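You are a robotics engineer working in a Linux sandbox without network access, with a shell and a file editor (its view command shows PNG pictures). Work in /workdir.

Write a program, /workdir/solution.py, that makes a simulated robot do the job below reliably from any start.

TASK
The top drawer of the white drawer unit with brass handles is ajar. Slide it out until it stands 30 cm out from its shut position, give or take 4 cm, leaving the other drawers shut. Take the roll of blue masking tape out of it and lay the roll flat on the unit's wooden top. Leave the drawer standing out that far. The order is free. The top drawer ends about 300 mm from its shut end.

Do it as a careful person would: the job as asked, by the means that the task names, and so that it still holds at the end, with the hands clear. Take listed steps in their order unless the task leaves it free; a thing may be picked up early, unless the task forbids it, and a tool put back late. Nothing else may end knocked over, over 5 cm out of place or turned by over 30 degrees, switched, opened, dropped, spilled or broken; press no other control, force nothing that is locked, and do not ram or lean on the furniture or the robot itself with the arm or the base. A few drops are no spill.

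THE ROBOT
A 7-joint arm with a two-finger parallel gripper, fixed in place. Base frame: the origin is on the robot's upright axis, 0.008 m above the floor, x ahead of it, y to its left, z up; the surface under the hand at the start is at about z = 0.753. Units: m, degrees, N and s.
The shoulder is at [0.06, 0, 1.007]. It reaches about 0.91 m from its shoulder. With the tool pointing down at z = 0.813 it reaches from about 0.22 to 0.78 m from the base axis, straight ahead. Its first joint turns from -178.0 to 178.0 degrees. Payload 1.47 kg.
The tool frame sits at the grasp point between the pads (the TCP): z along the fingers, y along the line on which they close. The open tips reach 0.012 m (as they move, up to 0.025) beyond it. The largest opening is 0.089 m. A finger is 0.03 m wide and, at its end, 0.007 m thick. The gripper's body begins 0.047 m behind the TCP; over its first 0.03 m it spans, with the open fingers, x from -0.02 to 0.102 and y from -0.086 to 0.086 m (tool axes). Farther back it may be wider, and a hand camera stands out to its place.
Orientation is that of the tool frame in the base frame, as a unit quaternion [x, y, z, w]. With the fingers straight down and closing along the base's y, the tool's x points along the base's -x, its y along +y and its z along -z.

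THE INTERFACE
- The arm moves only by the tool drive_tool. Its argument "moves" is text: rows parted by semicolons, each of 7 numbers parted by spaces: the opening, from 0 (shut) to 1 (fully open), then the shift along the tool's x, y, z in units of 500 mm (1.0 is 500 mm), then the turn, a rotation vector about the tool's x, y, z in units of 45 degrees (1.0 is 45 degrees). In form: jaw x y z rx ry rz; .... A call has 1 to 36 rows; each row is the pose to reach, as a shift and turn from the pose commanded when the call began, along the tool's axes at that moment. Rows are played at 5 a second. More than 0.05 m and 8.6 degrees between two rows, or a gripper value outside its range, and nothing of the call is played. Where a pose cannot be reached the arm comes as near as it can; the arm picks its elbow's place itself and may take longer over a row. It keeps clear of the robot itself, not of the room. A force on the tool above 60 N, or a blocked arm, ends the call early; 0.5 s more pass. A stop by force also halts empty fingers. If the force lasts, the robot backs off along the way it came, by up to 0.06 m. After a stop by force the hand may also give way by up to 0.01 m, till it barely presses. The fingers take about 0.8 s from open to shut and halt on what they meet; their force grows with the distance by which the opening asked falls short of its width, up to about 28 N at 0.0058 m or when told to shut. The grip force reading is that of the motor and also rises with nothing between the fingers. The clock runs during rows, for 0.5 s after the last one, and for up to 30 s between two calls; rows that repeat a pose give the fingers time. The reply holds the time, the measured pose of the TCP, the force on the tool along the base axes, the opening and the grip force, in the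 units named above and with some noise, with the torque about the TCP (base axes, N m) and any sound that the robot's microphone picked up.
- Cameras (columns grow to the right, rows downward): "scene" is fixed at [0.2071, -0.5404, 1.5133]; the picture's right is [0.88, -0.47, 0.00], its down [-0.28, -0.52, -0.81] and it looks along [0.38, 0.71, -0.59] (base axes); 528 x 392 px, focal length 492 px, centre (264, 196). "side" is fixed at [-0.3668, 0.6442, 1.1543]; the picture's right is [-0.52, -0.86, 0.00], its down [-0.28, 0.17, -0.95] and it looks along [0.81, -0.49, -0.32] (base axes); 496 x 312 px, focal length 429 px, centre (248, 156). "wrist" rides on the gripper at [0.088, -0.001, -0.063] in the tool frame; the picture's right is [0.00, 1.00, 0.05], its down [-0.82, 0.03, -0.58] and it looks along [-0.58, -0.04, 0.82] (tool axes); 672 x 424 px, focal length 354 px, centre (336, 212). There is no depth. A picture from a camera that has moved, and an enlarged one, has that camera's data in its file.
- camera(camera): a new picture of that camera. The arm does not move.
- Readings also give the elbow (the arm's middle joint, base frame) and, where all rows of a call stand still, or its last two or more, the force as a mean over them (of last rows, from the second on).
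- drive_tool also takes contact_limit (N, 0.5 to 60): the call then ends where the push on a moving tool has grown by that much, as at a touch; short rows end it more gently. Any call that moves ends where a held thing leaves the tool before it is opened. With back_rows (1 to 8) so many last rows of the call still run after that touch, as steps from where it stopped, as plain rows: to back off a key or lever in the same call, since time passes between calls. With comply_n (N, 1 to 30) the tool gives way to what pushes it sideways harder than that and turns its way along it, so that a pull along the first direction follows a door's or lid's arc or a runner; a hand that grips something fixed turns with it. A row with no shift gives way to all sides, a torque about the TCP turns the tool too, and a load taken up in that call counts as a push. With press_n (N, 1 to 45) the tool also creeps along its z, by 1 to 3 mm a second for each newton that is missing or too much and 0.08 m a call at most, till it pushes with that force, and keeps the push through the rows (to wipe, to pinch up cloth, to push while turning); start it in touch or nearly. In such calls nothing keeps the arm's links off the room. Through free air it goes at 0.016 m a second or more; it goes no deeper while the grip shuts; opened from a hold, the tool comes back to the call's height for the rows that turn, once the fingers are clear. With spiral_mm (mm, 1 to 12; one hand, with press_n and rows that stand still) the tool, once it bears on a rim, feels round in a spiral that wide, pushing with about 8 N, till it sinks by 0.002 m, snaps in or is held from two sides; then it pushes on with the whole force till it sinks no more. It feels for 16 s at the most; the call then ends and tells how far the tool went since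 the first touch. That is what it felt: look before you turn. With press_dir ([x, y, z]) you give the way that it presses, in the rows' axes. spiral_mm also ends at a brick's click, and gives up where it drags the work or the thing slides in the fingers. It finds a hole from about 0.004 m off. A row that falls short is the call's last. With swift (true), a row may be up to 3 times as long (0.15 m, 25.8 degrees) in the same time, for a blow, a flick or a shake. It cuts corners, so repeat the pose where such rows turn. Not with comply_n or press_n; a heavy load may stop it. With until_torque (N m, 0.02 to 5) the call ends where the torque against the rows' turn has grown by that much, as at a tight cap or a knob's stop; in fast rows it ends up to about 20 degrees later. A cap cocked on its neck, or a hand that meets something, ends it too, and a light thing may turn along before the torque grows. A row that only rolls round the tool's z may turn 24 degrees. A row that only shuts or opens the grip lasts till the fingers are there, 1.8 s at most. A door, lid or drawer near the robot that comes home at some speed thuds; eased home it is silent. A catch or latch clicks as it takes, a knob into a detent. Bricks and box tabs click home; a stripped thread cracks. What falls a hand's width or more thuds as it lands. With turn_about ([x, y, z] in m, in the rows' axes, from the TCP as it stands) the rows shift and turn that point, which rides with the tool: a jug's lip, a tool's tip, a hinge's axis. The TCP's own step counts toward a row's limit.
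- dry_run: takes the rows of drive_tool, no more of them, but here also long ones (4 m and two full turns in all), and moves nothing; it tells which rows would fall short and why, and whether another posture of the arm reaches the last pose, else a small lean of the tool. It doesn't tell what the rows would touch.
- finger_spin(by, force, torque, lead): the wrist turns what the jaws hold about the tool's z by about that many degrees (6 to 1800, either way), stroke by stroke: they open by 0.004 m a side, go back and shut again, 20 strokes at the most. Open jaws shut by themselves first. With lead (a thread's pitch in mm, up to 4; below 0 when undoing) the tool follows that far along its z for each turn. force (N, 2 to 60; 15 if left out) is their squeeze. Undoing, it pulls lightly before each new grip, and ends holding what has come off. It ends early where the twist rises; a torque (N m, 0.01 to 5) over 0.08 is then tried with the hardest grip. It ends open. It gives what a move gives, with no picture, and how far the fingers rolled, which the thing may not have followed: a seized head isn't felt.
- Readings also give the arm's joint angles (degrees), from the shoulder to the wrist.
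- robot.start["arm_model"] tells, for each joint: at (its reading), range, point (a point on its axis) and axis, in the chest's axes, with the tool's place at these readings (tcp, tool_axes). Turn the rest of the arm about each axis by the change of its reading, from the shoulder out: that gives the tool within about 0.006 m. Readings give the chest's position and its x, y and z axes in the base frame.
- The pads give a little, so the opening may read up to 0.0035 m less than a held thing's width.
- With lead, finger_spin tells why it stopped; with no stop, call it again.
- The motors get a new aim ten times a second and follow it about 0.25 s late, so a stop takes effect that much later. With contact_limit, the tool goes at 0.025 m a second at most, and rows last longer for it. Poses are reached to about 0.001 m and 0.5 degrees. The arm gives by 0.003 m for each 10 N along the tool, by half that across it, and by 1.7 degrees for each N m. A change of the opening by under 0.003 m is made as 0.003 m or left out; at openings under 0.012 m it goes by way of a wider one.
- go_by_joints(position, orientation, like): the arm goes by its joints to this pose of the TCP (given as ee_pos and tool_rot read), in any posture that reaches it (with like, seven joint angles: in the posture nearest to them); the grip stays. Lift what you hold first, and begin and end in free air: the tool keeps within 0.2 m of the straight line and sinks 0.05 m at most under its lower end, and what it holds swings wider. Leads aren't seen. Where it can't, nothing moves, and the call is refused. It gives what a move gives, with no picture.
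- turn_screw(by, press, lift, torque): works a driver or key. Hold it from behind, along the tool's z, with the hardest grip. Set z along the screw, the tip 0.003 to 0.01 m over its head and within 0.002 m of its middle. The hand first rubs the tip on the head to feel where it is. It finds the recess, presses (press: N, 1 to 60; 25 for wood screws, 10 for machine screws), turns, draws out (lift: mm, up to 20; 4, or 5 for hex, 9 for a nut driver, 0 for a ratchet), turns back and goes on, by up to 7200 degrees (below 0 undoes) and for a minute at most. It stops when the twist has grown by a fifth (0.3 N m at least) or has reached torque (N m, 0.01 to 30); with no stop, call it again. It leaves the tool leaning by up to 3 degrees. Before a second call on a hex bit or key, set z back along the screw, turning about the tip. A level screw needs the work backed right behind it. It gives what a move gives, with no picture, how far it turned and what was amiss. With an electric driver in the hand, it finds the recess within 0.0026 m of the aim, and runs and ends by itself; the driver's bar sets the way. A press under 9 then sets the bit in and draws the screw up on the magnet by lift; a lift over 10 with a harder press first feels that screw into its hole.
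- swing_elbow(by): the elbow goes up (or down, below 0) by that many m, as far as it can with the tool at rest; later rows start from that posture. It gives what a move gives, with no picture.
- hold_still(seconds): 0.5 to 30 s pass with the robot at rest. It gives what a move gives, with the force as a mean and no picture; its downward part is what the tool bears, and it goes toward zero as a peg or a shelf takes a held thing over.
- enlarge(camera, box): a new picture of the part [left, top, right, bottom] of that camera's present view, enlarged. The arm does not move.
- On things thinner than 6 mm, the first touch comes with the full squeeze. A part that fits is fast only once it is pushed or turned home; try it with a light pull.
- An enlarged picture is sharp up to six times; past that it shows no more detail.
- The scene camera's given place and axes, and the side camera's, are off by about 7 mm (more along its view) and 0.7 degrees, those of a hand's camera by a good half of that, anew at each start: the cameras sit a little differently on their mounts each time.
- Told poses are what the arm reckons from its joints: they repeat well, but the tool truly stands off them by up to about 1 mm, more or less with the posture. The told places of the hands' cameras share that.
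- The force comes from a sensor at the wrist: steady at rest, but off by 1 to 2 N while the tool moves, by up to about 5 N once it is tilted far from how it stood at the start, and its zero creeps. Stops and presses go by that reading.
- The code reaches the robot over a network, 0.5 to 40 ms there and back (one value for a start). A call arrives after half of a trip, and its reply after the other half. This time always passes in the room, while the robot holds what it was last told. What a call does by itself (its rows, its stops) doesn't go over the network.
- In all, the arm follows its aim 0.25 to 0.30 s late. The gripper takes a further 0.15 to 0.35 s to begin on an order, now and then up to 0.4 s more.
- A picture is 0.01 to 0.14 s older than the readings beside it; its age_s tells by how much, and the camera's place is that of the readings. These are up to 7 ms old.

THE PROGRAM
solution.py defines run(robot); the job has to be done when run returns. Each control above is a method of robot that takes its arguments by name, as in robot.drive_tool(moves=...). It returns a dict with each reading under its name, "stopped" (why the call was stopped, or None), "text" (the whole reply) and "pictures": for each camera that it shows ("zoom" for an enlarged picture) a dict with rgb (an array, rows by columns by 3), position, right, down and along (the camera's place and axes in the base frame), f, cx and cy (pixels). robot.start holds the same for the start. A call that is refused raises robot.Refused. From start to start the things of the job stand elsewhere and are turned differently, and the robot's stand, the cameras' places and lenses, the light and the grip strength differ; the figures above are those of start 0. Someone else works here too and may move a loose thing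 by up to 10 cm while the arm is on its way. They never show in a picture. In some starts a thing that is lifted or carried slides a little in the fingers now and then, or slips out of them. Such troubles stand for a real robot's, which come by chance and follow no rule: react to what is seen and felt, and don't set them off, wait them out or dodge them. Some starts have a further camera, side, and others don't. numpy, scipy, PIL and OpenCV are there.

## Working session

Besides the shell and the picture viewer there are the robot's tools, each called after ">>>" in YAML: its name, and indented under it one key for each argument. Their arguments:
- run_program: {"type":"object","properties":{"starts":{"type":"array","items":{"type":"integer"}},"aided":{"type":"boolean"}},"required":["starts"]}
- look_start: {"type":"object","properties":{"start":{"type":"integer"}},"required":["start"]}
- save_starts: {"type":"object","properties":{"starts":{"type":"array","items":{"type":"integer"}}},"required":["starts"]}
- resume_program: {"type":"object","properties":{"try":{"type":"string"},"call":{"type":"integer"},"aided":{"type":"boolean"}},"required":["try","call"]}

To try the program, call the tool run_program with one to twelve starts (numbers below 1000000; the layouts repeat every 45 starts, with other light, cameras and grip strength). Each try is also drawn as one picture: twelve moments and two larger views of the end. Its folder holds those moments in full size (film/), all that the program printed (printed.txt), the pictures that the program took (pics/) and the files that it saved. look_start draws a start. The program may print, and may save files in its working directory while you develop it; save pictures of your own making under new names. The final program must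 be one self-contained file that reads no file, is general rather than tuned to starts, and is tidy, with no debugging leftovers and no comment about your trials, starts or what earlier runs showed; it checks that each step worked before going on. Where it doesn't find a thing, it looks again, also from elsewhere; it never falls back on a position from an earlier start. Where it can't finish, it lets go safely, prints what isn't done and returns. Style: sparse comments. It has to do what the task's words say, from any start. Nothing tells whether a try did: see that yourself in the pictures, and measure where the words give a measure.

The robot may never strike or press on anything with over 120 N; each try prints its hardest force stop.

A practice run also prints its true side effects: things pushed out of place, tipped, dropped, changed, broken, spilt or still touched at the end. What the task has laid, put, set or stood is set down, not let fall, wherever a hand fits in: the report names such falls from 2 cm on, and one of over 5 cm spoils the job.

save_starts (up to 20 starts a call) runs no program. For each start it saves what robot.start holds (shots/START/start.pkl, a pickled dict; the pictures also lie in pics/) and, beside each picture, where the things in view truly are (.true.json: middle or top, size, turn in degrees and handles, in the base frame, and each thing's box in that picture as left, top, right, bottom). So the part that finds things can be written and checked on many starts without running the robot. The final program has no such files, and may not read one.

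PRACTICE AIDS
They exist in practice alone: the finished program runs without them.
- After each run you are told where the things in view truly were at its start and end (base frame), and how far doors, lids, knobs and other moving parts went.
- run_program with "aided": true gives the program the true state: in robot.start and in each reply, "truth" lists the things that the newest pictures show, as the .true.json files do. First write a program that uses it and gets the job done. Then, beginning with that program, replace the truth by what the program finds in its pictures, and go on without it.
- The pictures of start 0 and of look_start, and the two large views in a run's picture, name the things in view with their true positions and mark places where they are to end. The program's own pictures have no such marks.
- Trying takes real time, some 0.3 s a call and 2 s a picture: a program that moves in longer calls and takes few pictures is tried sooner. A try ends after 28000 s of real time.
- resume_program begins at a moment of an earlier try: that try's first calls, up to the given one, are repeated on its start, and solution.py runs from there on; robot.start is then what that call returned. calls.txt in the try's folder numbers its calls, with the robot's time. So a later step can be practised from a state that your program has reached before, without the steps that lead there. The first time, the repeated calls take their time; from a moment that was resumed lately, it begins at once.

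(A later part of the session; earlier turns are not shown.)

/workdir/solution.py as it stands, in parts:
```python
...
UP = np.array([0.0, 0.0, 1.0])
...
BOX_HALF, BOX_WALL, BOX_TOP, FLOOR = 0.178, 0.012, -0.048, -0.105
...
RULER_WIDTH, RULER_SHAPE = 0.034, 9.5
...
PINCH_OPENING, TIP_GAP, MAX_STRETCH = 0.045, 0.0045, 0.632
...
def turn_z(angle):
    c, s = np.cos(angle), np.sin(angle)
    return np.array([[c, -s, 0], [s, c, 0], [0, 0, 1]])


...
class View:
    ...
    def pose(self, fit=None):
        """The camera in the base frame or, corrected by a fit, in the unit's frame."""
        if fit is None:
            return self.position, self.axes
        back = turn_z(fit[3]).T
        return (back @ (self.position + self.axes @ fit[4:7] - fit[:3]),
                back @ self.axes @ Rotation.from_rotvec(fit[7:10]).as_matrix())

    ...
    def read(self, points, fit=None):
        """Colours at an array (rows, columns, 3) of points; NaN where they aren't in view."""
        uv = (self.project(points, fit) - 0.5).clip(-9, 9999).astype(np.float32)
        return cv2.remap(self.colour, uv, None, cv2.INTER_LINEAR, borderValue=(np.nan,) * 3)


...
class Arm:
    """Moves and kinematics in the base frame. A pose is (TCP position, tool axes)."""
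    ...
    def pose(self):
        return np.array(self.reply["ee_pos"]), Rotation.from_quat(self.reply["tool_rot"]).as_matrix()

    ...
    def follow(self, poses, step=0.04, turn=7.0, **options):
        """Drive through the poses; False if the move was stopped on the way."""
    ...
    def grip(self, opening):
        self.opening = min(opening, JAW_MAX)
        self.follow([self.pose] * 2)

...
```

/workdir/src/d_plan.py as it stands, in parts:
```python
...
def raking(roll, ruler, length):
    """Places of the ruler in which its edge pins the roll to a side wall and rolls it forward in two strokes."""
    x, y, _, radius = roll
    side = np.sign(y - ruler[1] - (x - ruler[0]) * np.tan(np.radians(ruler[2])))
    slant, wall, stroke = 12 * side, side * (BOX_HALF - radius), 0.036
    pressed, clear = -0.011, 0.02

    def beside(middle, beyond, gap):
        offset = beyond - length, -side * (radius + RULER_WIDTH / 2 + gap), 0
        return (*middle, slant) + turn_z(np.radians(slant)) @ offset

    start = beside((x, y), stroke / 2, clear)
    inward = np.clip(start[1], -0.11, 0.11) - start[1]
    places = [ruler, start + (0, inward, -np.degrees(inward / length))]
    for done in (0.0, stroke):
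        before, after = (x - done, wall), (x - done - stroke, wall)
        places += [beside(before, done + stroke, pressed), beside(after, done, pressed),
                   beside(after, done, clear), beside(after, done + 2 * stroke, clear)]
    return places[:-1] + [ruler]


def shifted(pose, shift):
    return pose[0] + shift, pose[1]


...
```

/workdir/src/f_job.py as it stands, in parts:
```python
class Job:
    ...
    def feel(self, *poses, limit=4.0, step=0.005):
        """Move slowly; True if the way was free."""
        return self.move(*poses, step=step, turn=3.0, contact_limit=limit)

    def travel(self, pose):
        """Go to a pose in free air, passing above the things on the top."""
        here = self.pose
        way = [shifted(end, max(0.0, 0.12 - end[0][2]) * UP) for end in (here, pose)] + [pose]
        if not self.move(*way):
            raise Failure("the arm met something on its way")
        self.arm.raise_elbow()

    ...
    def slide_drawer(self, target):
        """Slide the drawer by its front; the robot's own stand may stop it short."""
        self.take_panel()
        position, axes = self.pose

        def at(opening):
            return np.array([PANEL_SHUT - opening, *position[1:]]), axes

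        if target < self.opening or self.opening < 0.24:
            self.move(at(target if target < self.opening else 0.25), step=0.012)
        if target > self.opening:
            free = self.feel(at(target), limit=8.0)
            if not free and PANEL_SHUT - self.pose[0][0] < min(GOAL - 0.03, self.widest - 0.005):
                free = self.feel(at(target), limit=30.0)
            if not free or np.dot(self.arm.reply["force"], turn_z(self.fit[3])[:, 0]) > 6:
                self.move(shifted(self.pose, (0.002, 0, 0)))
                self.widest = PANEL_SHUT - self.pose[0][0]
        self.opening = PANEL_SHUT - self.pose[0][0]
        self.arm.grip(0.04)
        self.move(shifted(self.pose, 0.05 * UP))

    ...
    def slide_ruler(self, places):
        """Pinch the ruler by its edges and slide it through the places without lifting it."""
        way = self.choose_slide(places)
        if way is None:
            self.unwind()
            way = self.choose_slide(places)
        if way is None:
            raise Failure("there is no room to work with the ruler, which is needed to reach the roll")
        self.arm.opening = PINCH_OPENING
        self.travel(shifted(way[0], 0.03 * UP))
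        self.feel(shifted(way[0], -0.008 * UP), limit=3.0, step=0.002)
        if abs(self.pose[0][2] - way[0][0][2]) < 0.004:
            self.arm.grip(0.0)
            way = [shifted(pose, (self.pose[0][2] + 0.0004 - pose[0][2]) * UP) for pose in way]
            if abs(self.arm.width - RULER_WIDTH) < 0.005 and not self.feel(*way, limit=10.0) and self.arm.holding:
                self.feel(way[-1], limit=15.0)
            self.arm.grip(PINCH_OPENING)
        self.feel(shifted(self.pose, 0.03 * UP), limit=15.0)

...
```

```bash
cd /workdir; grep -E '^(locate|dragplan|spot_ruler|slide_ruler|draw_out|pick|lay|unwound)' runs/046_start310/log.txt | cut -c1-170; grep -A8 spot_ruler runs/046_start310/log.txt | cut -c1-180 | head -100
```

```text
unwound True [-19.  -51.9  -4.3 144.6  -6.2  45.3   4.5] [-0.129, 0.061, 1.229]
locate_roll [ 0.177 -0.125 -0.105  0.056] opening 0.278 
dragplan None
spot_ruler (array([-0.109,  0.107,  2.386]), np.float64(0.3414632257992709)) opening 0.278 
slide_ruler None opening 0.278 
spot_ruler (array([-0.107,  0.108,  2.203]), np.float64(0.3418706160191592)) opening 0.278 
locate_roll [ 0.182 -0.125 -0.105  0.056] opening 0.278 
dragplan None
spot_ruler (array([-0.107,  0.108,  2.203]), np.float64(0.3428568793504269)) opening 0.278 
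slide_ruler None opening 0.278 
spot_ruler (array([-0.106,  0.11 ,  1.685]), np.float64(0.34235195338726043)) opening 0.278 
locate_roll [ 0.183 -0.125 -0.105  0.056] opening 0.272 
dragplan None
spot_ruler (array([-0.106,  0.11 ,  1.848]), np.float64(0.34182220387458806)) opening 0.272 
slide_ruler None opening 0.272 
spot_ruler (array([-0.106,  0.11 ,  1.685]), np.float64(0.34260184532403953)) opening 0.272 
locate_roll [ 0.187 -0.125 -0.105  0.056] opening 0.272 
dragplan None
spot_ruler (array([-0.106,  0.11 ,  1.685]), np.float64(0.341977115482092)) opening 0.272 
slide_ruler None opening 0.272 
spot_ruler (array([-0.105,  0.11 ,  2.175]), np.float64(0.342639698249499)) opening 0.272 
locate_roll [ 0.15  -0.137 -0.105  0.056] opening 0.272 
dragplan None
spot_ruler (array([-0.104,  0.109,  2.291]), np.float64(0.34300947948887545)) opening 0.272 
unwound True [ -0.3 -24.1 -15.8 132.3  -3.2  61.8 -20.6] [-0.0129, -0.014, 1.2951]
spot_ruler (array([-0.109,  0.107,  2.386]), np.float64(0.3414632257992709)) opening 0.278 
    79.4 [-0.069  0.107 -0.05 ] miss 1 [  24   31  -21  123   21   30 -152] F [-0.4, 0.3, 0.2] Tz 0.02 w 0.0448   
    83.7 [-0.069  0.109 -0.082] miss 6 [  21   35  -18  122   24   26 -154] F [0.0, 0.0, 0.5] Tz 0.03 w 0.0448 3.0 in row 19: the force on the tool changed by as much  
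    85.3 [-0.068  0.109 -0.081] miss 1 [  21   35  -18  122   24   26 -154] F [0.3, 0.3, 2.5] Tz 0.02 w 0.0364   
    89.0 [-0.078  0.044 -0.081] miss 66 [  19   30  -19  133   27   21 -150] F [-1.0, -0.7, 1.3] Tz 0.0 w 0.0364 10.0 in row 16: the force on the tool changed by as much  
    92.4 [-0.069  0.111 -0.081] miss 2 [  20   35  -16  122   22   26 -152] F [-0.3, 0.5, 0.0] Tz 0.01 w 0.0364 15.0  
    93.7 [-0.068  0.11  -0.081] miss 1 [  20   35  -16  122   22   26 -152] F [0.0, 0.4, -0.4] Tz 0.01 w 0.0456   
    95.7 [-0.069  0.11  -0.052] miss 1 [  21   30  -18  123   19   30 -150] F [-0.2, 0.2, -0.1] Tz 0.03 w 0.0456 15.0  
slide_ruler None opening 0.278 
--
spot_ruler (array([-0.107,  0.108,  2.203]), np.float64(0.3418706160191592)) opening 0.278 
    102.6 [-0.139  0.02   0.22 ] miss 1 [ 15 -31 -21 145   8  51 -56] F [0.0, 0.2, -0.2] Tz 0.01 w 0.0456   
  pic 11
 seen opening 0.2737202531263433
 find_roll (None, 0.0)
    107.5 [-0.16  0.    0.06] miss 1 [ 14 -14  -7 159 -49  32 -78] F [-0.1, 0.3, -0.1] Tz 0.01 w 0.0456   
  pic 12
    112.5 [-0.15 -0.    0.12] miss 0 [ 10 -16 -10 146  -4  50 -35] F [-0.1, 0.4, -0.1] Tz 0.01 w 0.0456   
 find_roll (array([ 0.182, -0.125, -0.105,  0.056]), 0.99)
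--
spot_ruler (array([-0.107,  0.108,  2.203]), np.float64(0.3428568793504269)) opening 0.278 
    129.6 [-0.067  0.111 -0.05 ] miss 1 [  10   29   -7  123    8   28 -142] F [0.5, 0.3, 0.1] Tz 0.0 w 0.0456   
    133.8 [-0.067  0.11  -0.082] miss 6 [   8   34   -6  122    8   24 -143] F [-0.1, 0.0, 0.5] Tz 0.0 w 0.0456 3.0 in row 18: the force on the tool changed by as much  
    135.3 [-0.067  0.11  -0.081] miss 1 [   8   34   -6  122    8   24 -143] F [0.3, 0.2, 2.3] Tz 0.02 w 0.0364   
    139.1 [-0.076  0.049 -0.081] miss 62 [   6   28   -7  133   11   20 -139] F [-0.3, -0.6, 0.8] Tz 0.0 w 0.0364 10.0 in row 16: the force on the tool changed by as much  
    142.3 [-0.066  0.111 -0.081] miss 1 [   8   34   -5  122    7   24 -141] F [-0.3, 0.0, 3.3] Tz 0.02 w 0.0364 15.0  
    143.6 [-0.066  0.111 -0.082] miss 1 [   8   34   -5  122    7   24 -141] F [0.1, 0.3, -0.1] Tz 0.01 w 0.0456   
    145.6 [-0.066  0.111 -0.052] miss 1 [   8   29   -6  123    6   28 -141] F [0.2, 0.2, 0.0] Tz 0.0 w 0.0456 15.0  
slide_ruler None opening 0.278 
--
spot_ruler (array([-0.106,  0.11 ,  1.685]), np.float64(0.34235195338726043)) opening 0.278 
    152.5 [-0.138  0.02   0.22 ] miss 1 [  0 -30  -9 144  17  52 -63] F [0.2, 0.2, -0.2] Tz 0.0 w 0.0456   
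  pic 15
 seen opening 0.2717202531263433
 find_roll (None, 0.0)
    157.4 [-0.161 -0.     0.061] miss 2 [ -1 -15   9 160 -43  29 -82] F [0.4, 0.2, -0.1] Tz 0.0 w 0.0456   
  pic 16
    162.4 [-0.15  0.    0.12] miss 0 [ -4 -16   3 146   1  50 -39] F [0.0, 0.5, -0.1] Tz 0.01 w 0.0456   
 find_roll (array([ 0.183, -0.125, -0.105,  0.056]), 0.98)
--
spot_ruler (array([-0.106,  0.11 ,  1.848]), np.float64(0.34182220387458806)) opening 0.272 
    180.7 [-0.065  0.111 -0.05 ] miss 1 [  24   31  -21  122   22   30 -152] F [0.2, 0.1, -0.1] Tz 0.01 w 0.0456   
    185.0 [-0.066  0.111 -0.082] miss 6 [  21   36  -18  121   24   26 -154] F [0.2, -0.1, 0.6] Tz 0.01 w 0.0456 3.0 in row 19: the force on the tool changed by as much  
    186.4 [-0.066  0.112 -0.081] miss 1 [  21   36  -18  121   24   27 -153] F [-0.4, 0.4, 3.6] Tz 0.0 w 0.0364   
    190.9 [-0.077  0.029 -0.081] miss 82 [  18   29  -19  135   28   20 -150] F [-1.4, -0.5, 3.0] Tz -0.03 w 0.0364 10.0 in row 20: the force on the tool changed by as much  
    194.9 [-0.066  0.112 -0.081] miss 1 [  19   35  -16  121   21   26 -152] F [0.0, 0.3, 0.7] Tz -0.01 w 0.0364 15.0  
    196.6 [-0.066  0.111 -0.081] miss 0 [  19   35  -16  121   21   26 -152] F [0.1, 0.2, 0.1] Tz 0.0 w 0.0456   
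    198.6 [-0.066  0.111 -0.052] miss 1 [  21   31  -18  122   19   30 -150] F [0.2, 0.2, 0.0] Tz 0.0 w 0.0456 15.0  
slide_ruler None opening 0.272 
--
spot_ruler (array([-0.106,  0.11 ,  1.685]), np.float64(0.34260184532403953)) opening 0.272 
    205.5 [-0.136  0.021  0.221] miss 1 [ 15 -31 -21 144   8  51 -56] F [0.2, 0.3, 0.3] Tz 0.0 w 0.0456   
  pic 19
 seen opening 0.2687202531263434
 find_roll (None, 0.0)
    210.4 [-0.16  -0.     0.059] miss 1 [ 14 -14  -7 160 -49  31 -78] F [0.1, 0.2, -0.1] Tz 0.0 w 0.0456   
  pic 20
    215.4 [-0.15 -0.    0.12] miss 0 [  9 -17 -10 146  -4  50 -34] F [-0.1, 0.4, 0.1] Tz -0.01 w 0.0456   
 find_roll (array([ 0.187, -0.125, -0.105,  0.056]), 0.98)
--
spot_ruler (array([-0.106,  0.11 ,  1.685]), np.float64(0.341977115482092)) opening 0.272 
    232.3 [-0.071  0.11  -0.051] miss 2 [  24   31  -22  123   22   30 -152] F [-0.2, 0.3, 0.1] Tz 0.01 w 0.0456   
    236.5 [-0.071  0.112 -0.082] miss 6 [  22   36  -18  122   24   26 -154] F [0.1, 0.2, 0.4] Tz -0.01 w 0.0456 3.0 in row 18: the force on the tool changed by as much  
    237.9 [-0.071  0.112 -0.081] miss 1 [  22   35  -18  122   24   26 -153] F [0.4, 0.1, 2.6] Tz 0.01 w 0.0364   
    257.6 [-0.134  0.007 -0.081] miss 122 [  22   22  -18  146   30   14 -147] F [0.1, 0.2, -0.1] Tz -0.01 w 0.0368 10.0 in row 18: the force on the tool changed by as much  
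    263.2 [-0.071  0.111 -0.081] miss 0 [  21   35  -17  122   22   26 -152] F [0.1, 0.1, 0.3] Tz 0.0 w 0.0368 15.0  
    264.6 [-0.071  0.111 -0.081] miss 0 [  21   35  -17  122   22   26 -152] F [0.1, 0.2, 0.0] Tz 0.01 w 0.0456   
    266.6 [-0.071  0.111 -0.051] miss 1 [  22   30  -19  123   19   29 -150] F [-0.1, 0.3, -0.2] Tz -0.01 w 0.0456 15.0  
slide_ruler None opening 0.272 
--
spot_ruler (array([-0.105,  0.11 ,  2.175]), np.float64(0.342639698249499)) opening 0.272 
    273.4 [-0.135  0.02   0.22 ] miss 1 [ 15 -30 -22 144   9  51 -57] F [0.0, 0.5, 0.0] Tz -0.02 w 0.0456   
  pic 23
 seen opening 0.2757202531263434
 find_roll (None, 0.0)
    278.3 [-0.161 -0.001  0.059] miss 1 [ 14 -14  -6 160 -49  32 -77] F [0.4, 0.6, -0.4] Tz -0.02 w 0.0456   
  pic 24
    283.4 [-0.15 -0.    0.12] miss 0 [  9 -17 -10 146  -4  51 -35] F [0.2, 0.2, -0.1] Tz 0.01 w 0.0456   
 find_roll (array([ 0.15 , -0.137, -0.105,  0.056]), 0.88)
--
spot_ruler (array([-0.104,  0.109,  2.291]), np.float64(0.34300947948887545)) opening 0.272 
    297.7 [-0.06  -0.06   0.251] miss 1 [  4 -25 -20 132  -5  62 -19] F [0.1, 0.2, 0.1] Tz 0.01 w 0.0456   
unwound True [ -0.3 -24.1 -15.8 132.3  -3.2  61.8 -20.6] [-0.0129, -0.014, 1.2951]
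    299.5 [-0.06 -0.06  0.25] miss 0 [  0 -24 -16 132  -3  62 -21] F [0.4, 0.3, -0.2] Tz -0.01 w 0.0456 15.0  
    301.7 [-0.136  0.02   0.22 ] miss 0 [ 16 -31 -22 144   8  51 -56] F [0.1, 0.3, 0.0] Tz -0.01 w 0.0456   
  pic 26
 seen opening 0.2757202531263434
    305.9 [-0.258  0.059  0.021] miss 2 [ 18  -5   0 156   1  30 -28] F [0.4, 0.5, 0.0] Tz 0.01 w 0.0696   
    306.9 [-0.258  0.06   0.021] miss 1 [ 18  -5   0 156   1  29 -28] F [0.1, 0.3, -0.1] Tz 0.01 w 0.0696   
```

```bash
cd /workdir && for s in 220 355 400; do echo == $s; grep -E '^(locate|dragplan|spot_ruler|pick|lay|unwound|plan \()' runs/046_start$s/log.txt | cut -c1-170; done
```

```text
== 220
unwound True [-18.9 -51.8  -4.1 144.4  -6.9  45.6   5.4] [-0.1289, 0.0608, 1.229]
locate_roll [ 0.158 -0.122 -0.105  0.056] opening 0.289 
dragplan None
spot_ruler (array([-0.117,  0.112,  2.291]), np.float64(0.32479140104556625)) opening 0.289 
spot_ruler (array([-0.116,  0.115,  1.909]), np.float64(0.3280591731585305)) opening 0.289 
locate_roll [ 0.087 -0.132 -0.105  0.054] opening 0.289 
dragplan ((-10, 72), array([ 0.044, -0.132, -0.081]), array([ 0.024, -0.042, -0.081]))
locate_roll [ 0.067 -0.04  -0.105  0.054] opening 0.289 
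dragplan ((-10, 79), array([ 0.027, -0.04 , -0.081]), array([-0.073,  0.02 , -0.081]))
locate_roll [-0.031  0.023 -0.105  0.054] opening 0.289 
plan ((-30, 35), (0, 35), array([ 0.292, -0.156,  0.   ,  0.054]), 'h 0.055') 1.7s
pick True opening 0.289 
lay True opening 0.289 
== 355
unwound True [  6.7 -56.  -19.8 142.9 -33.   52.2  25.5] [-0.152, -0.043, 1.2121]
locate_roll [ 0.151 -0.118 -0.105  0.056] opening 0.296 
dragplan None
spot_ruler (array([-0.125,  0.113,  2.437]), np.float64(0.3325990108430386)) opening 0.296 
spot_ruler (array([-0.125,  0.114,  2.386]), np.float64(0.3326113924920559)) opening 0.296 
locate_roll [ 0.073 -0.129 -0.105  0.054] opening 0.296 
dragplan ((-10, 70), array([ 0.032, -0.129, -0.081]), array([ 0.012, -0.009, -0.081]))
locate_roll [ 0.05  -0.006 -0.105  0.053] opening 0.296 
dragplan ((-10, 79), array([ 0.01 , -0.006, -0.082]), array([-0.07 ,  0.014, -0.082]))
locate_roll [-0.031  0.016 -0.105  0.053] opening 0.296 
plan ((-30, 35), (0, 35), array([ 0.292, -0.156,  0.   ,  0.053]), 'h 0.055') 1.5s
pick True opening 0.296 
lay False opening 0.296 
locate_roll [-0.07   0.022 -0.105  0.053] opening 0.296 
plan ((-20, 20), (0, 20), array([ 0.292, -0.156,  0.   ,  0.053]), 'h 0.055') 2.2s
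pick True opening 0.296 
lay True opening 0.296 
== 400
unwound True [-19.4 -52.3  -3.9 145.   -6.5  45.    5.3] [-0.13, 0.0629, 1.228]
locate_roll [ 0.148 -0.116 -0.105  0.056] opening 0.297 
dragplan None
spot_ruler (array([-0.124,  0.114,  2.353]), np.float64(0.33635968986787695)) opening 0.297 
spot_ruler (array([-0.124,  0.116,  2.231]), np.float64(0.3364893908437262)) opening 0.297 
locate_roll [ 0.056 -0.126 -0.105  0.054] opening 0.297 
dragplan ((-10, 79), array([ 0.015, -0.126, -0.081]), array([-0.005, -0.006, -0.081]))
locate_roll [-0.014 -0.022 -0.105  0.054] opening 0.297 
plan ((0, 20), (-15, 20), array([ 0.292, -0.156,  0.   ,  0.054]), 'h 0.055') 1.5s
pick False opening 0.297 
locate_roll [ 0.044 -0.069 -0.105  0.053] opening 0.297 
dragplan ((-10, 79), array([ 0.003, -0.069, -0.081]), array([-0.057, -0.009, -0.081]))
locate_roll [-0.015 -0.009 -0.105  0.054] opening 0.297 
plan ((-10, 35), (-15, 35), array([ 0.292, -0.156,  0.   ,  0.054]), 'h 0.055') 1.6s
pick True opening 0.297 
lay True opening 0.297 
```

```bash
cd /workdir && for s in 310 220 355; do echo == $s; grep -B9 '^slide_drawer' runs/046_start$s/log.txt | cut -c1-190; done; cat runs/046_start310/calls.txt | sed -n 18,30p; ls runs/046_start310
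```

```text
== 310
feel_height None opening 0.060 [ 0.525 -0.11   0.776 -0.757 -0.    -0.003 -0.003  0.003  0.003 -0.002  0.06 ]
    34.7 [-0.047  0.062  0.018] miss 0 [-36  20  32 127 -17  37 -38] F [-0.1, 0.4, 0.0] Tz 0.01 w 0.0432   
    37.0 [-0.045  0.06  -0.014] miss 1 [-34  24  29 127 -21  33 -36] F [-0.1, 0.2, 0.0] Tz 0.01 w 0.0432 5.0  
    38.6 [-0.045  0.06  -0.014] miss 0 [-34  24  29 127 -21  33 -36] F [-0.1, 0.1, 0.1] Tz -0.05 w 0.018   
    42.4 [-0.235  0.059 -0.014] miss 1 [-27   4  41 154  -8  22 -25] F [-3.0, -2.5, 6.7] Tz 0.01 w 0.018   
    44.5 [-0.264  0.059 -0.014] miss 21 [-24   2  44 157  -4  22 -24] F [-1.3, -2.4, 2.2] Tz 0.1 w 0.018 8.0 in row 8: the force on the tool changed by as much a 
    45.3 [-0.263  0.059 -0.014] miss 1 [-24   2  43 157  -4  22 -24] F [-4.5, -3.8, 2.8] Tz 0.16 w 0.018   
    46.7 [-0.262  0.061 -0.014] miss 2 [-24   3  43 156  -5  22 -23] F [-0.1, 0.3, 0.1] Tz 0.01 w 0.04   
    47.7 [-0.262  0.062  0.036] miss 1 [-21 -11  43 155  13  34 -36] F [0.1, 0.4, 0.0] Tz 0.0 w 0.04   
slide_drawer None opening 0.278 
--
 seen opening 0.2757202531263434
    305.9 [-0.258  0.059  0.021] miss 2 [ 18  -5   0 156   1  30 -28] F [0.4, 0.5, 0.0] Tz 0.01 w 0.0696   
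    306.9 [-0.258  0.06   0.021] miss 1 [ 18  -5   0 156   1  29 -28] F [0.1, 0.3, -0.1] Tz 0.01 w 0.0696   
    309.3 [-0.257  0.06  -0.015] miss 0 [ 18   2   0 156  -1  22 -27] F [0.2, 0.2, 0.2] Tz 0.0 w 0.0696 5.0  
    311.3 [-0.257  0.06  -0.015] miss 0 [ 18   2   0 156  -1  22 -27] F [0.4, 0.1, 0.6] Tz 0.07 w 0.018   
    313.3 [-0.28   0.06  -0.015] miss 5 [ 20   1   2 158  -1  21 -23] F [0.2, -1.2, -0.2] Tz 0.06 w 0.018 8.0 in row 6: the force on the tool changed by as much a 
    314.1 [-0.278  0.06  -0.015] miss 0 [ 20   1   2 158  -1  21 -24] F [-1.5, -1.4, 0.0] Tz 0.0 w 0.018   
    315.7 [-0.278  0.06  -0.015] miss 1 [ 20   1   2 158  -1  21 -24] F [0.1, 0.3, 0.0] Tz 0.0 w 0.04   
    316.6 [-0.278  0.06   0.035] miss 0 [ 20 -10   2 157   0  32 -25] F [0.3, 0.3, -0.2] Tz 0.0 w 0.04   
slide_drawer None opening 0.293 
== 220
feel_height None opening 0.059 [ 0.525 -0.113  0.776 -0.76   0.001 -0.    -0.003  0.001  0.002 -0.006  0.059]
    34.2 [-0.044  0.06   0.018] miss 0 [-37  20  32 126 -18  38 -39] F [0.1, -0.1, -0.3] Tz 0.0 w 0.0431   
    36.5 [-0.044  0.059 -0.015] miss 1 [-35  25  29 127 -22  33 -36] F [0.1, -0.1, -0.2] Tz 0.0 w 0.0431 5.0  
    38.2 [-0.044  0.059 -0.015] miss 0 [-35  25  29 127 -22  34 -36] F [-1.6, 1.6, 0.4] Tz -0.09 w 0.018   
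    42.0 [-0.235  0.058 -0.015] miss 2 [-28   5  42 155  -8  22 -25] F [-3.7, -4.7, 3.2] Tz 0.02 w 0.018   
    44.5 [-0.276  0.057 -0.015] miss 10 [-25   1  46 158  -2  21 -24] F [-0.8, 1.6, 0.4] Tz 0.12 w 0.018 8.0 in row 10: the force on the tool changed by as much  
    45.2 [-0.274  0.058 -0.015] miss 1 [-25   1  46 158  -2  21 -24] F [-1.6, 1.6, -0.2] Tz -0.03 w 0.018   
    47.4 [-0.274  0.058 -0.015] miss 1 [-25   1  46 158  -2  21 -24] F [0.2, -0.3, -0.3] Tz -0.01 w 0.04   
    48.3 [-0.273  0.057  0.035] miss 1 [-20 -13  44 157  16  34 -37] F [0.2, -0.1, -0.5] Tz -0.01 w 0.04   
slide_drawer None opening 0.289 
== 355
feel_height None opening 0.059 [ 0.521 -0.114  0.774 -0.755  0.     0.001 -0.005  0.001  0.    -0.001  0.059]
    28.8 [-0.043  0.059  0.019] miss 1 [ -8  16   2 128  -1  35 -51] F [-0.2, 0.2, 0.1] Tz 0.0 w 0.0428   
    31.1 [-0.044  0.06  -0.016] miss 1 [ -7  21   2 128  -2  31 -51] F [-0.2, 0.1, 0.1] Tz 0.01 w 0.0428 5.0  
    32.7 [-0.044  0.06  -0.015] miss 0 [ -8  21   2 128  -2  31 -51] F [-0.4, 0.2, 0.4] Tz 0.04 w 0.018   
    36.5 [-0.236  0.058 -0.015] miss 2 [  5   3  10 155  -2  22 -30] F [-2.9, -3.9, 4.1] Tz 0.04 w 0.018   
    39.3 [-0.281  0.058 -0.015] miss 5 [  9   0  13 159  -1  21 -24] F [-0.8, -5.9, 2.3] Tz 0.16 w 0.018 8.0 in row 10: the force on the tool changed by as much  
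    40.0 [-0.281  0.058 -0.015] miss 2 [  9   0  13 159   0  21 -25] F [-5.7, -4.0, 6.1] Tz 0.02 w 0.018   
    42.0 [-0.281  0.058 -0.015] miss 0 [  9   0  13 159   0  21 -25] F [0.0, -0.1, -0.1] Tz -0.01 w 0.04   
    43.0 [-0.279  0.061  0.035] miss 4 [ 10 -10  13 158   5  32 -28] F [0.4, 0.1, 0.3] Tz -0.02 w 0.04   
slide_drawer None opening 0.296 
18 27.5 s drive_tool
19 28.6 s hold_still
20 28.6 s camera
21 32.0 s drive_tool
22 32.8 s drive_tool
23 34.7 s drive_tool
24 37.0 s drive_tool
25 38.6 s drive_tool
26 42.4 s drive_tool
27 44.5 s drive_tool
28 45.3 s drive_tool
29 46.7 s drive_tool
30 47.7 s drive_tool
calls.txt
film
film.png
log.txt
pics
printed.txt
solution.py
state.pkl
```

View /workdir/runs/046_start310/film.png

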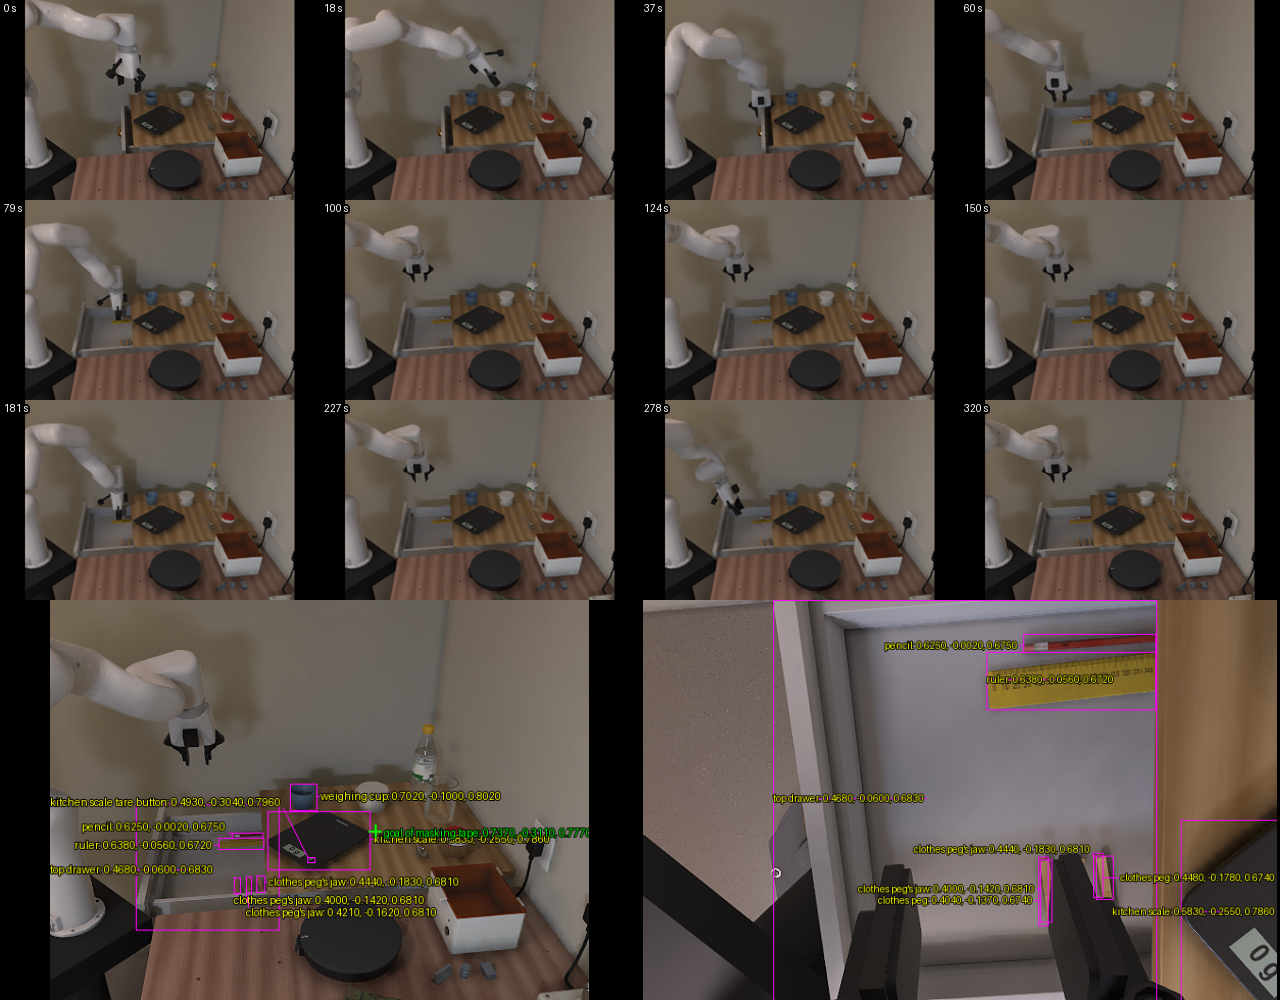

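```bash
cd /workdir && python t8.py 046_start310 7 11 2>&1 | tail -2; sed -n 40,50p runs/046_start310/calls.txt; cat t8.py
```

```text
40 71.9 s drive_tool
41 73.1 s swing_elbow
42 74.2 s hold_still
43 74.2 s camera
44 79.4 s drive_tool
45 83.7 s drive_tool
46 85.3 s drive_tool
47 89.0 s drive_tool
48 92.4 s drive_tool
49 93.7 s drive_tool
50 95.7 s drive_tool
from dev import *
import sys
fs=sorted(glob.glob(f'runs/{sys.argv[1]}/pics/*_wrist.png'))[int(sys.argv[2]):int(sys.argv[3])]
sheet([cv2.resize(loadpic(f)['rgb'],(448,283),interpolation=cv2.INTER_AREA) for f in fs],3,'pics/w.png',[os.path.basename(f) for f in fs])
```

View /workdir/pics/w.png

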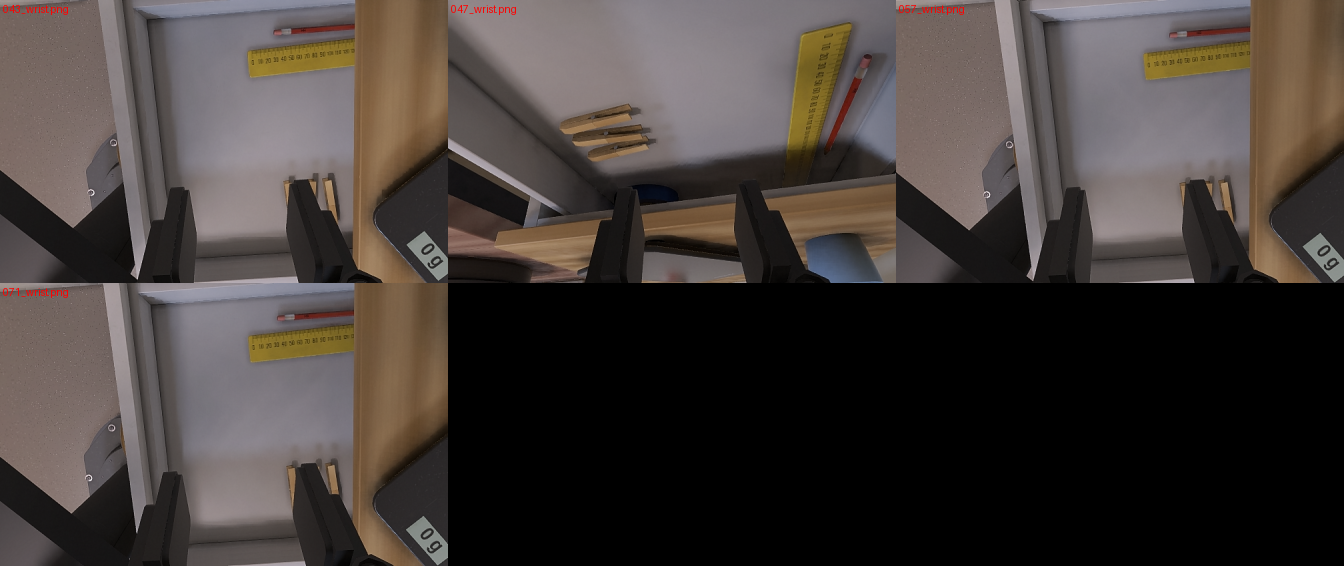

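```bash
cd /workdir && cat src/*.py > solution.py && cat >> solution.py <<'E'


def run(robot):
    np.set_printoptions(precision=4, suppress=True)
    arm = Arm(robot)
    arm.opening = 0.0
    p0, axes = arm.pose
    T = turn_z(-0.757)
    for rise in (0.0004, 0.001, 0.002, 0.003):
        a = p0 + rise * UP, axes
        b = p0 + T @ (-0.012, -0.085, rise), turn_z(np.radians(-14.4)) @ axes
        c = p0 + T @ (-0.06, -0.085, rise), turn_z(np.radians(-14.4)) @ axes
        for way in ([a, b], [c], [a]):
            ok = arm.follow(way, step=0.005, turn=3.0, contact_limit=10.0)
            print(rise, ok, T.T @ (arm.pose[0] - p0), arm.reply["force"], arm.reply["torque"], arm.width, arm.reply["stopped"])
        print([t for t in robot.camera(camera="wrist")["truth"] if t["name"] == "ruler"])
E
```

```text
(no output)
```

>>> resume_program:
  try: "046_start310"
  call: 46
  aided: true

```text
start 310: the program ran to its end; ended at 128 s after 16 calls; force stops 0; side effects: ruler is still touched; picture: runs/047_start310/film.png
truly, at the start (base frame, m): top drawer middle [0.64, -0.221, 0.683], slid to 0.06 (shut 0.0, open 0.475); top of the drawer unit top [0.737, -0.311, 0.777], turned -133.0 degrees; kitchen scale tare button middle [0.493, -0.304, 0.796], slid to -0.0 (shut 0.0, open 0.002); kitchen scale middle [0.583, -0.255, 0.786], turned -94.0 degrees; turntable switch middle [0.276, -0.449, 0.778], turned to -7.0 degrees (shut -7.0, open 7.0); turntable platter middle [0.355, -0.523, 0.794], turned to 0.0 degrees (shut 0.0, open 360.0); display turntable middle [0.352, -0.52, 0.774], turned -133.0 degrees; weighing cup middle [0.702, -0.1, 0.802], turned -133.0 degrees
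truly, at the end (base frame, m): top drawer middle [0.469, -0.061, 0.683], slid to 0.2941 (shut 0.0, open 0.475); top of the drawer unit top [0.737, -0.311, 0.777], turned -133.0 degrees; pencil middle [0.632, 0.005, 0.675], turned -39.0 degrees; ruler middle [0.646, -0.053, 0.672], turned -43.0 degrees; clothes peg's jaw middle [0.4, -0.143, 0.681], turned to -0.0 degrees (shut 0.0, open 14.0); clothes peg's jaw middle [0.421, -0.162, 0.681], turned to -0.0 degrees (shut 0.0, open 14.0); weighing cup middle [0.702, -0.1, 0.802], turned -133.0 degrees; clothes peg's jaw middle [0.444, -0.184, 0.681], turned to -0.0 degrees (shut 0.0, open 14.0); kitchen scale middle [0.583, -0.255, 0.786], turned -94.0 degrees; kitchen scale tare button middle [0.493, -0.304, 0.796], slid to -0.0 (shut 0.0, open 0.002); model grit tub middle [0.821, -0.254, 0.804], turned -148.0 degrees; model grit tub lid middle [0.819, -0.251, 0.831], turned -148.0 degrees
truly, parts that move: top drawer slides from 0 (shut) to 475 (open) mm: 60 at the start, 59.7 to 297 on the way, 294.1 at the end; kitchen scale tare button slides from 0 (shut) to 2 (open) mm: -0 at the start, -0 to -0 on the way, -0 at the end; turntable switch turns from -7 (shut) to 7 (open) degrees: -7 at the start, -7 to -7 on the way, -7 at the end; turntable platter turns from 0 (shut) to 360 (open) degrees: 0 at the start, 0 to 0 on the way, 0 at the end; dial turns from 0 (shut) to 355 (open) degrees: 0 at the start, 0 to 0 on the way, 0 at the end; curing box lid turns from 0 (shut) to 105 (open) degrees: -0 at the start, -0 to -0 on the way, -0 at the end; second drawer slides from 0 (shut) to 475 (open) mm: 0 at the start, 0 to 0 on the way, 0 at the end; third drawer slides from 0 (shut) to 475 (open) mm: -0 at the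 start, -0 to -0 on the way, -0 at the end
0.0004 False [-0.0118 -0.0816  0.    ] [-0.3, -0.5, 0.2] [0.05, -0.02, -0.01] 0.0364 stopped in row 19: the force on the tool changed by as much as was asked; the commanded pose now lies on the row's line, as far along as the tool got
0.0004 True [-0.0602 -0.083   0.0003] [0.0, 0.0, 3.2] [0.12, 0.16, 0.02] 0.0364 None
0.0004 True [ 0.0003 -0.0004  0.0001] [0.1, -0.1, 0.2] [0.01, -0.04, 0.0] 0.0364 None
[{'name': 'ruler', 'centre': [0.639, -0.058, 0.672], 'size': [0.334, 0.036, 0.003], 'yaw': -40.0, 'tilt': 0, 'foot_top_z': [0.671, 0.674]}]
0.001 True [-0.0118 -0.0853  0.0004] [0.2, 0.2, -0.5] [0.03, 0.04, 0.02] 0.0364 None
0.001 True [-0.0606 -0.085   0.0003] [0.0, 0.2, -0.6] [0.02, 0.02, 0.01] 0.0364 None
0.001 False [-0.0363 -0.0494  0.0028] [0.0, 0.0, 0.6] [0.0, -0.02, 0.02] 0.0 stopped in row 9: the held thing left the tool; the commanded pose is now the measured one
[{'name': 'ruler', 'centre': [0.568, -0.081, 0.672], 'size': [0.334, 0.036, 0.003], 'yaw': -51.0, 'tilt': 0, 'foot_top_z': [0.671, 0.674]}]
0.002 False [-0.0274 -0.0366  0.0028] [0.0, 0.6, 0.8] [-0.05, -0.01, 0.01] 0.0 stopped in row 4: the held thing left the tool; the commanded pose is now the measured one
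0.002 True [-0.0599 -0.0851  0.003 ] [0.2, 0.0, 2.7] [-0.03, 0.0, 0.02] 0.0 None
0.002 True [0.0004 0.0002 0.0025] [0.1, 0.2, 4.1] [-0.04, -0.02, -0.03] 0.0 None
[{'name': 'ruler', 'centre': [0.656, -0.044, 0.672], 'size': [0.334, 0.036, 0.003], 'yaw': -38.0, 'tilt': 0, 'foot_top_z': [0.671, 0.674]}]
0.003 True [-0.0125 -0.0851  0.0026] [0.2, 0.3, 3.2] [-0.12, 0.0, -0.02] 0.0 None
0.003 True [-0.0595 -0.0852  0.0026] [0.5, 0.0, 3.3] [-0.07, 0.01, -0.01] 0.0 None
0.003 True [-0.     -0.0001  0.0028] [-0.1, 0.2, -0.3] [-0.04, -0.04, 0.01] 0.0 None
[{'name': 'ruler', 'centre': [0.646, -0.053, 0.672], 'size': [0.334, 0.036, 0.003], 'yaw': -43.0, 'tilt': 0, 'foot_top_z': [0.671, 0.674]}]
```

```bash
cd /workdir && python - <<'E'
p='src/f_job.py'; s=open(p).read()
s=s.replace('''    def travel(self, pose):''','''    def ease(self, pose, limit):
        """Slide the held thing to a pose; a stop counts only once a further try gets no farther."""
        for _ in range(6):
            before = self.pose[0]
            if self.feel(pose, limit=limit):
                return True
            if not self.arm.holding or np.linalg.norm(self.pose[0] - before) < 0.003:
                break
        return False

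    def travel(self, pose):''')
s=s.replace("free = self.feel(at(target), limit=8.0)","free = self.ease(at(target), 8.0)")
old=s[s.index("            way = [shifted(pose, (self.pose[0][2] + 0.0004"):s.index("            self.arm.grip(PINCH_OPENING)\n        self.feel(shifted(self.pose, 0.03 * UP)")]
new='''            if abs(self.arm.width - RULER_WIDTH) < 0.005:
                way = [shifted(pose, (self.pose[0][2] + 0.0003 - pose[0][2]) * UP) for pose in way[1:]]
                if not all(self.ease(pose, 10.0) for pose in way) and self.arm.holding:
                    self.ease(way[-1], 15.0)
'''
s=s.replace(old,new)
open(p,'w').write(s)
p='src/d_plan.py'; s=open(p).read()
s=s.replace("slant, wall, stroke = 12 * side, side * (BOX_HALF - radius), 0.036","slant, wall, stroke = 12 * side, side * (BOX_HALF - radius), np.clip((x - 0.084) / 2, 0.015, 0.036)")
open(p,'w').write(s)
E
awk 'length>120' src/*.py; sed -n '/def slide_ruler/,/def draw_out/p' src/f_job.py; cat src/*.py trace.py > solution.py
```

```text
    def slide_ruler(self, places):
        """Pinch the ruler by its edges and slide it through the places without lifting it."""
        way = self.choose_slide(places)
        if way is None:
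            self.unwind()
            way = self.choose_slide(places)
        if way is None:
            raise Failure("there is no room to work with the ruler, which is needed to reach the roll")
        self.arm.opening = PINCH_OPENING
        self.travel(shifted(way[0], 0.03 * UP))
        self.feel(shifted(way[0], -0.008 * UP), limit=3.0, step=0.002)
        if abs(self.pose[0][2] - way[0][0][2]) < 0.004:
            self.arm.grip(0.0)
            if abs(self.arm.width - RULER_WIDTH) < 0.005:
                way = [shifted(pose, (self.pose[0][2] + 0.0003 - pose[0][2]) * UP) for pose in way[1:]]
                if not all(self.ease(pose, 10.0) for pose in way) and self.arm.holding:
                    self.ease(way[-1], 15.0)
            self.arm.grip(PINCH_OPENING)
        self.feel(shifted(self.pose, 0.03 * UP), limit=15.0)

    def rake(self, roll):
        """Coax a roll that the fingers can't reach forward with the ruler, and put the ruler back."""
        home, length = self.spot_ruler()
        places = raking(roll, home, length)
        for _ in range(4):
            self.slide_ruler(places)
            ruler, _ = self.spot_ruler()
            if (np.abs(ruler - home) < (0.02, 0.015, 6)).all():
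                return
            places = [ruler, home]
        print("The ruler doesn't lie where it lay before.")

    def draw_out(self, stance, way):
```

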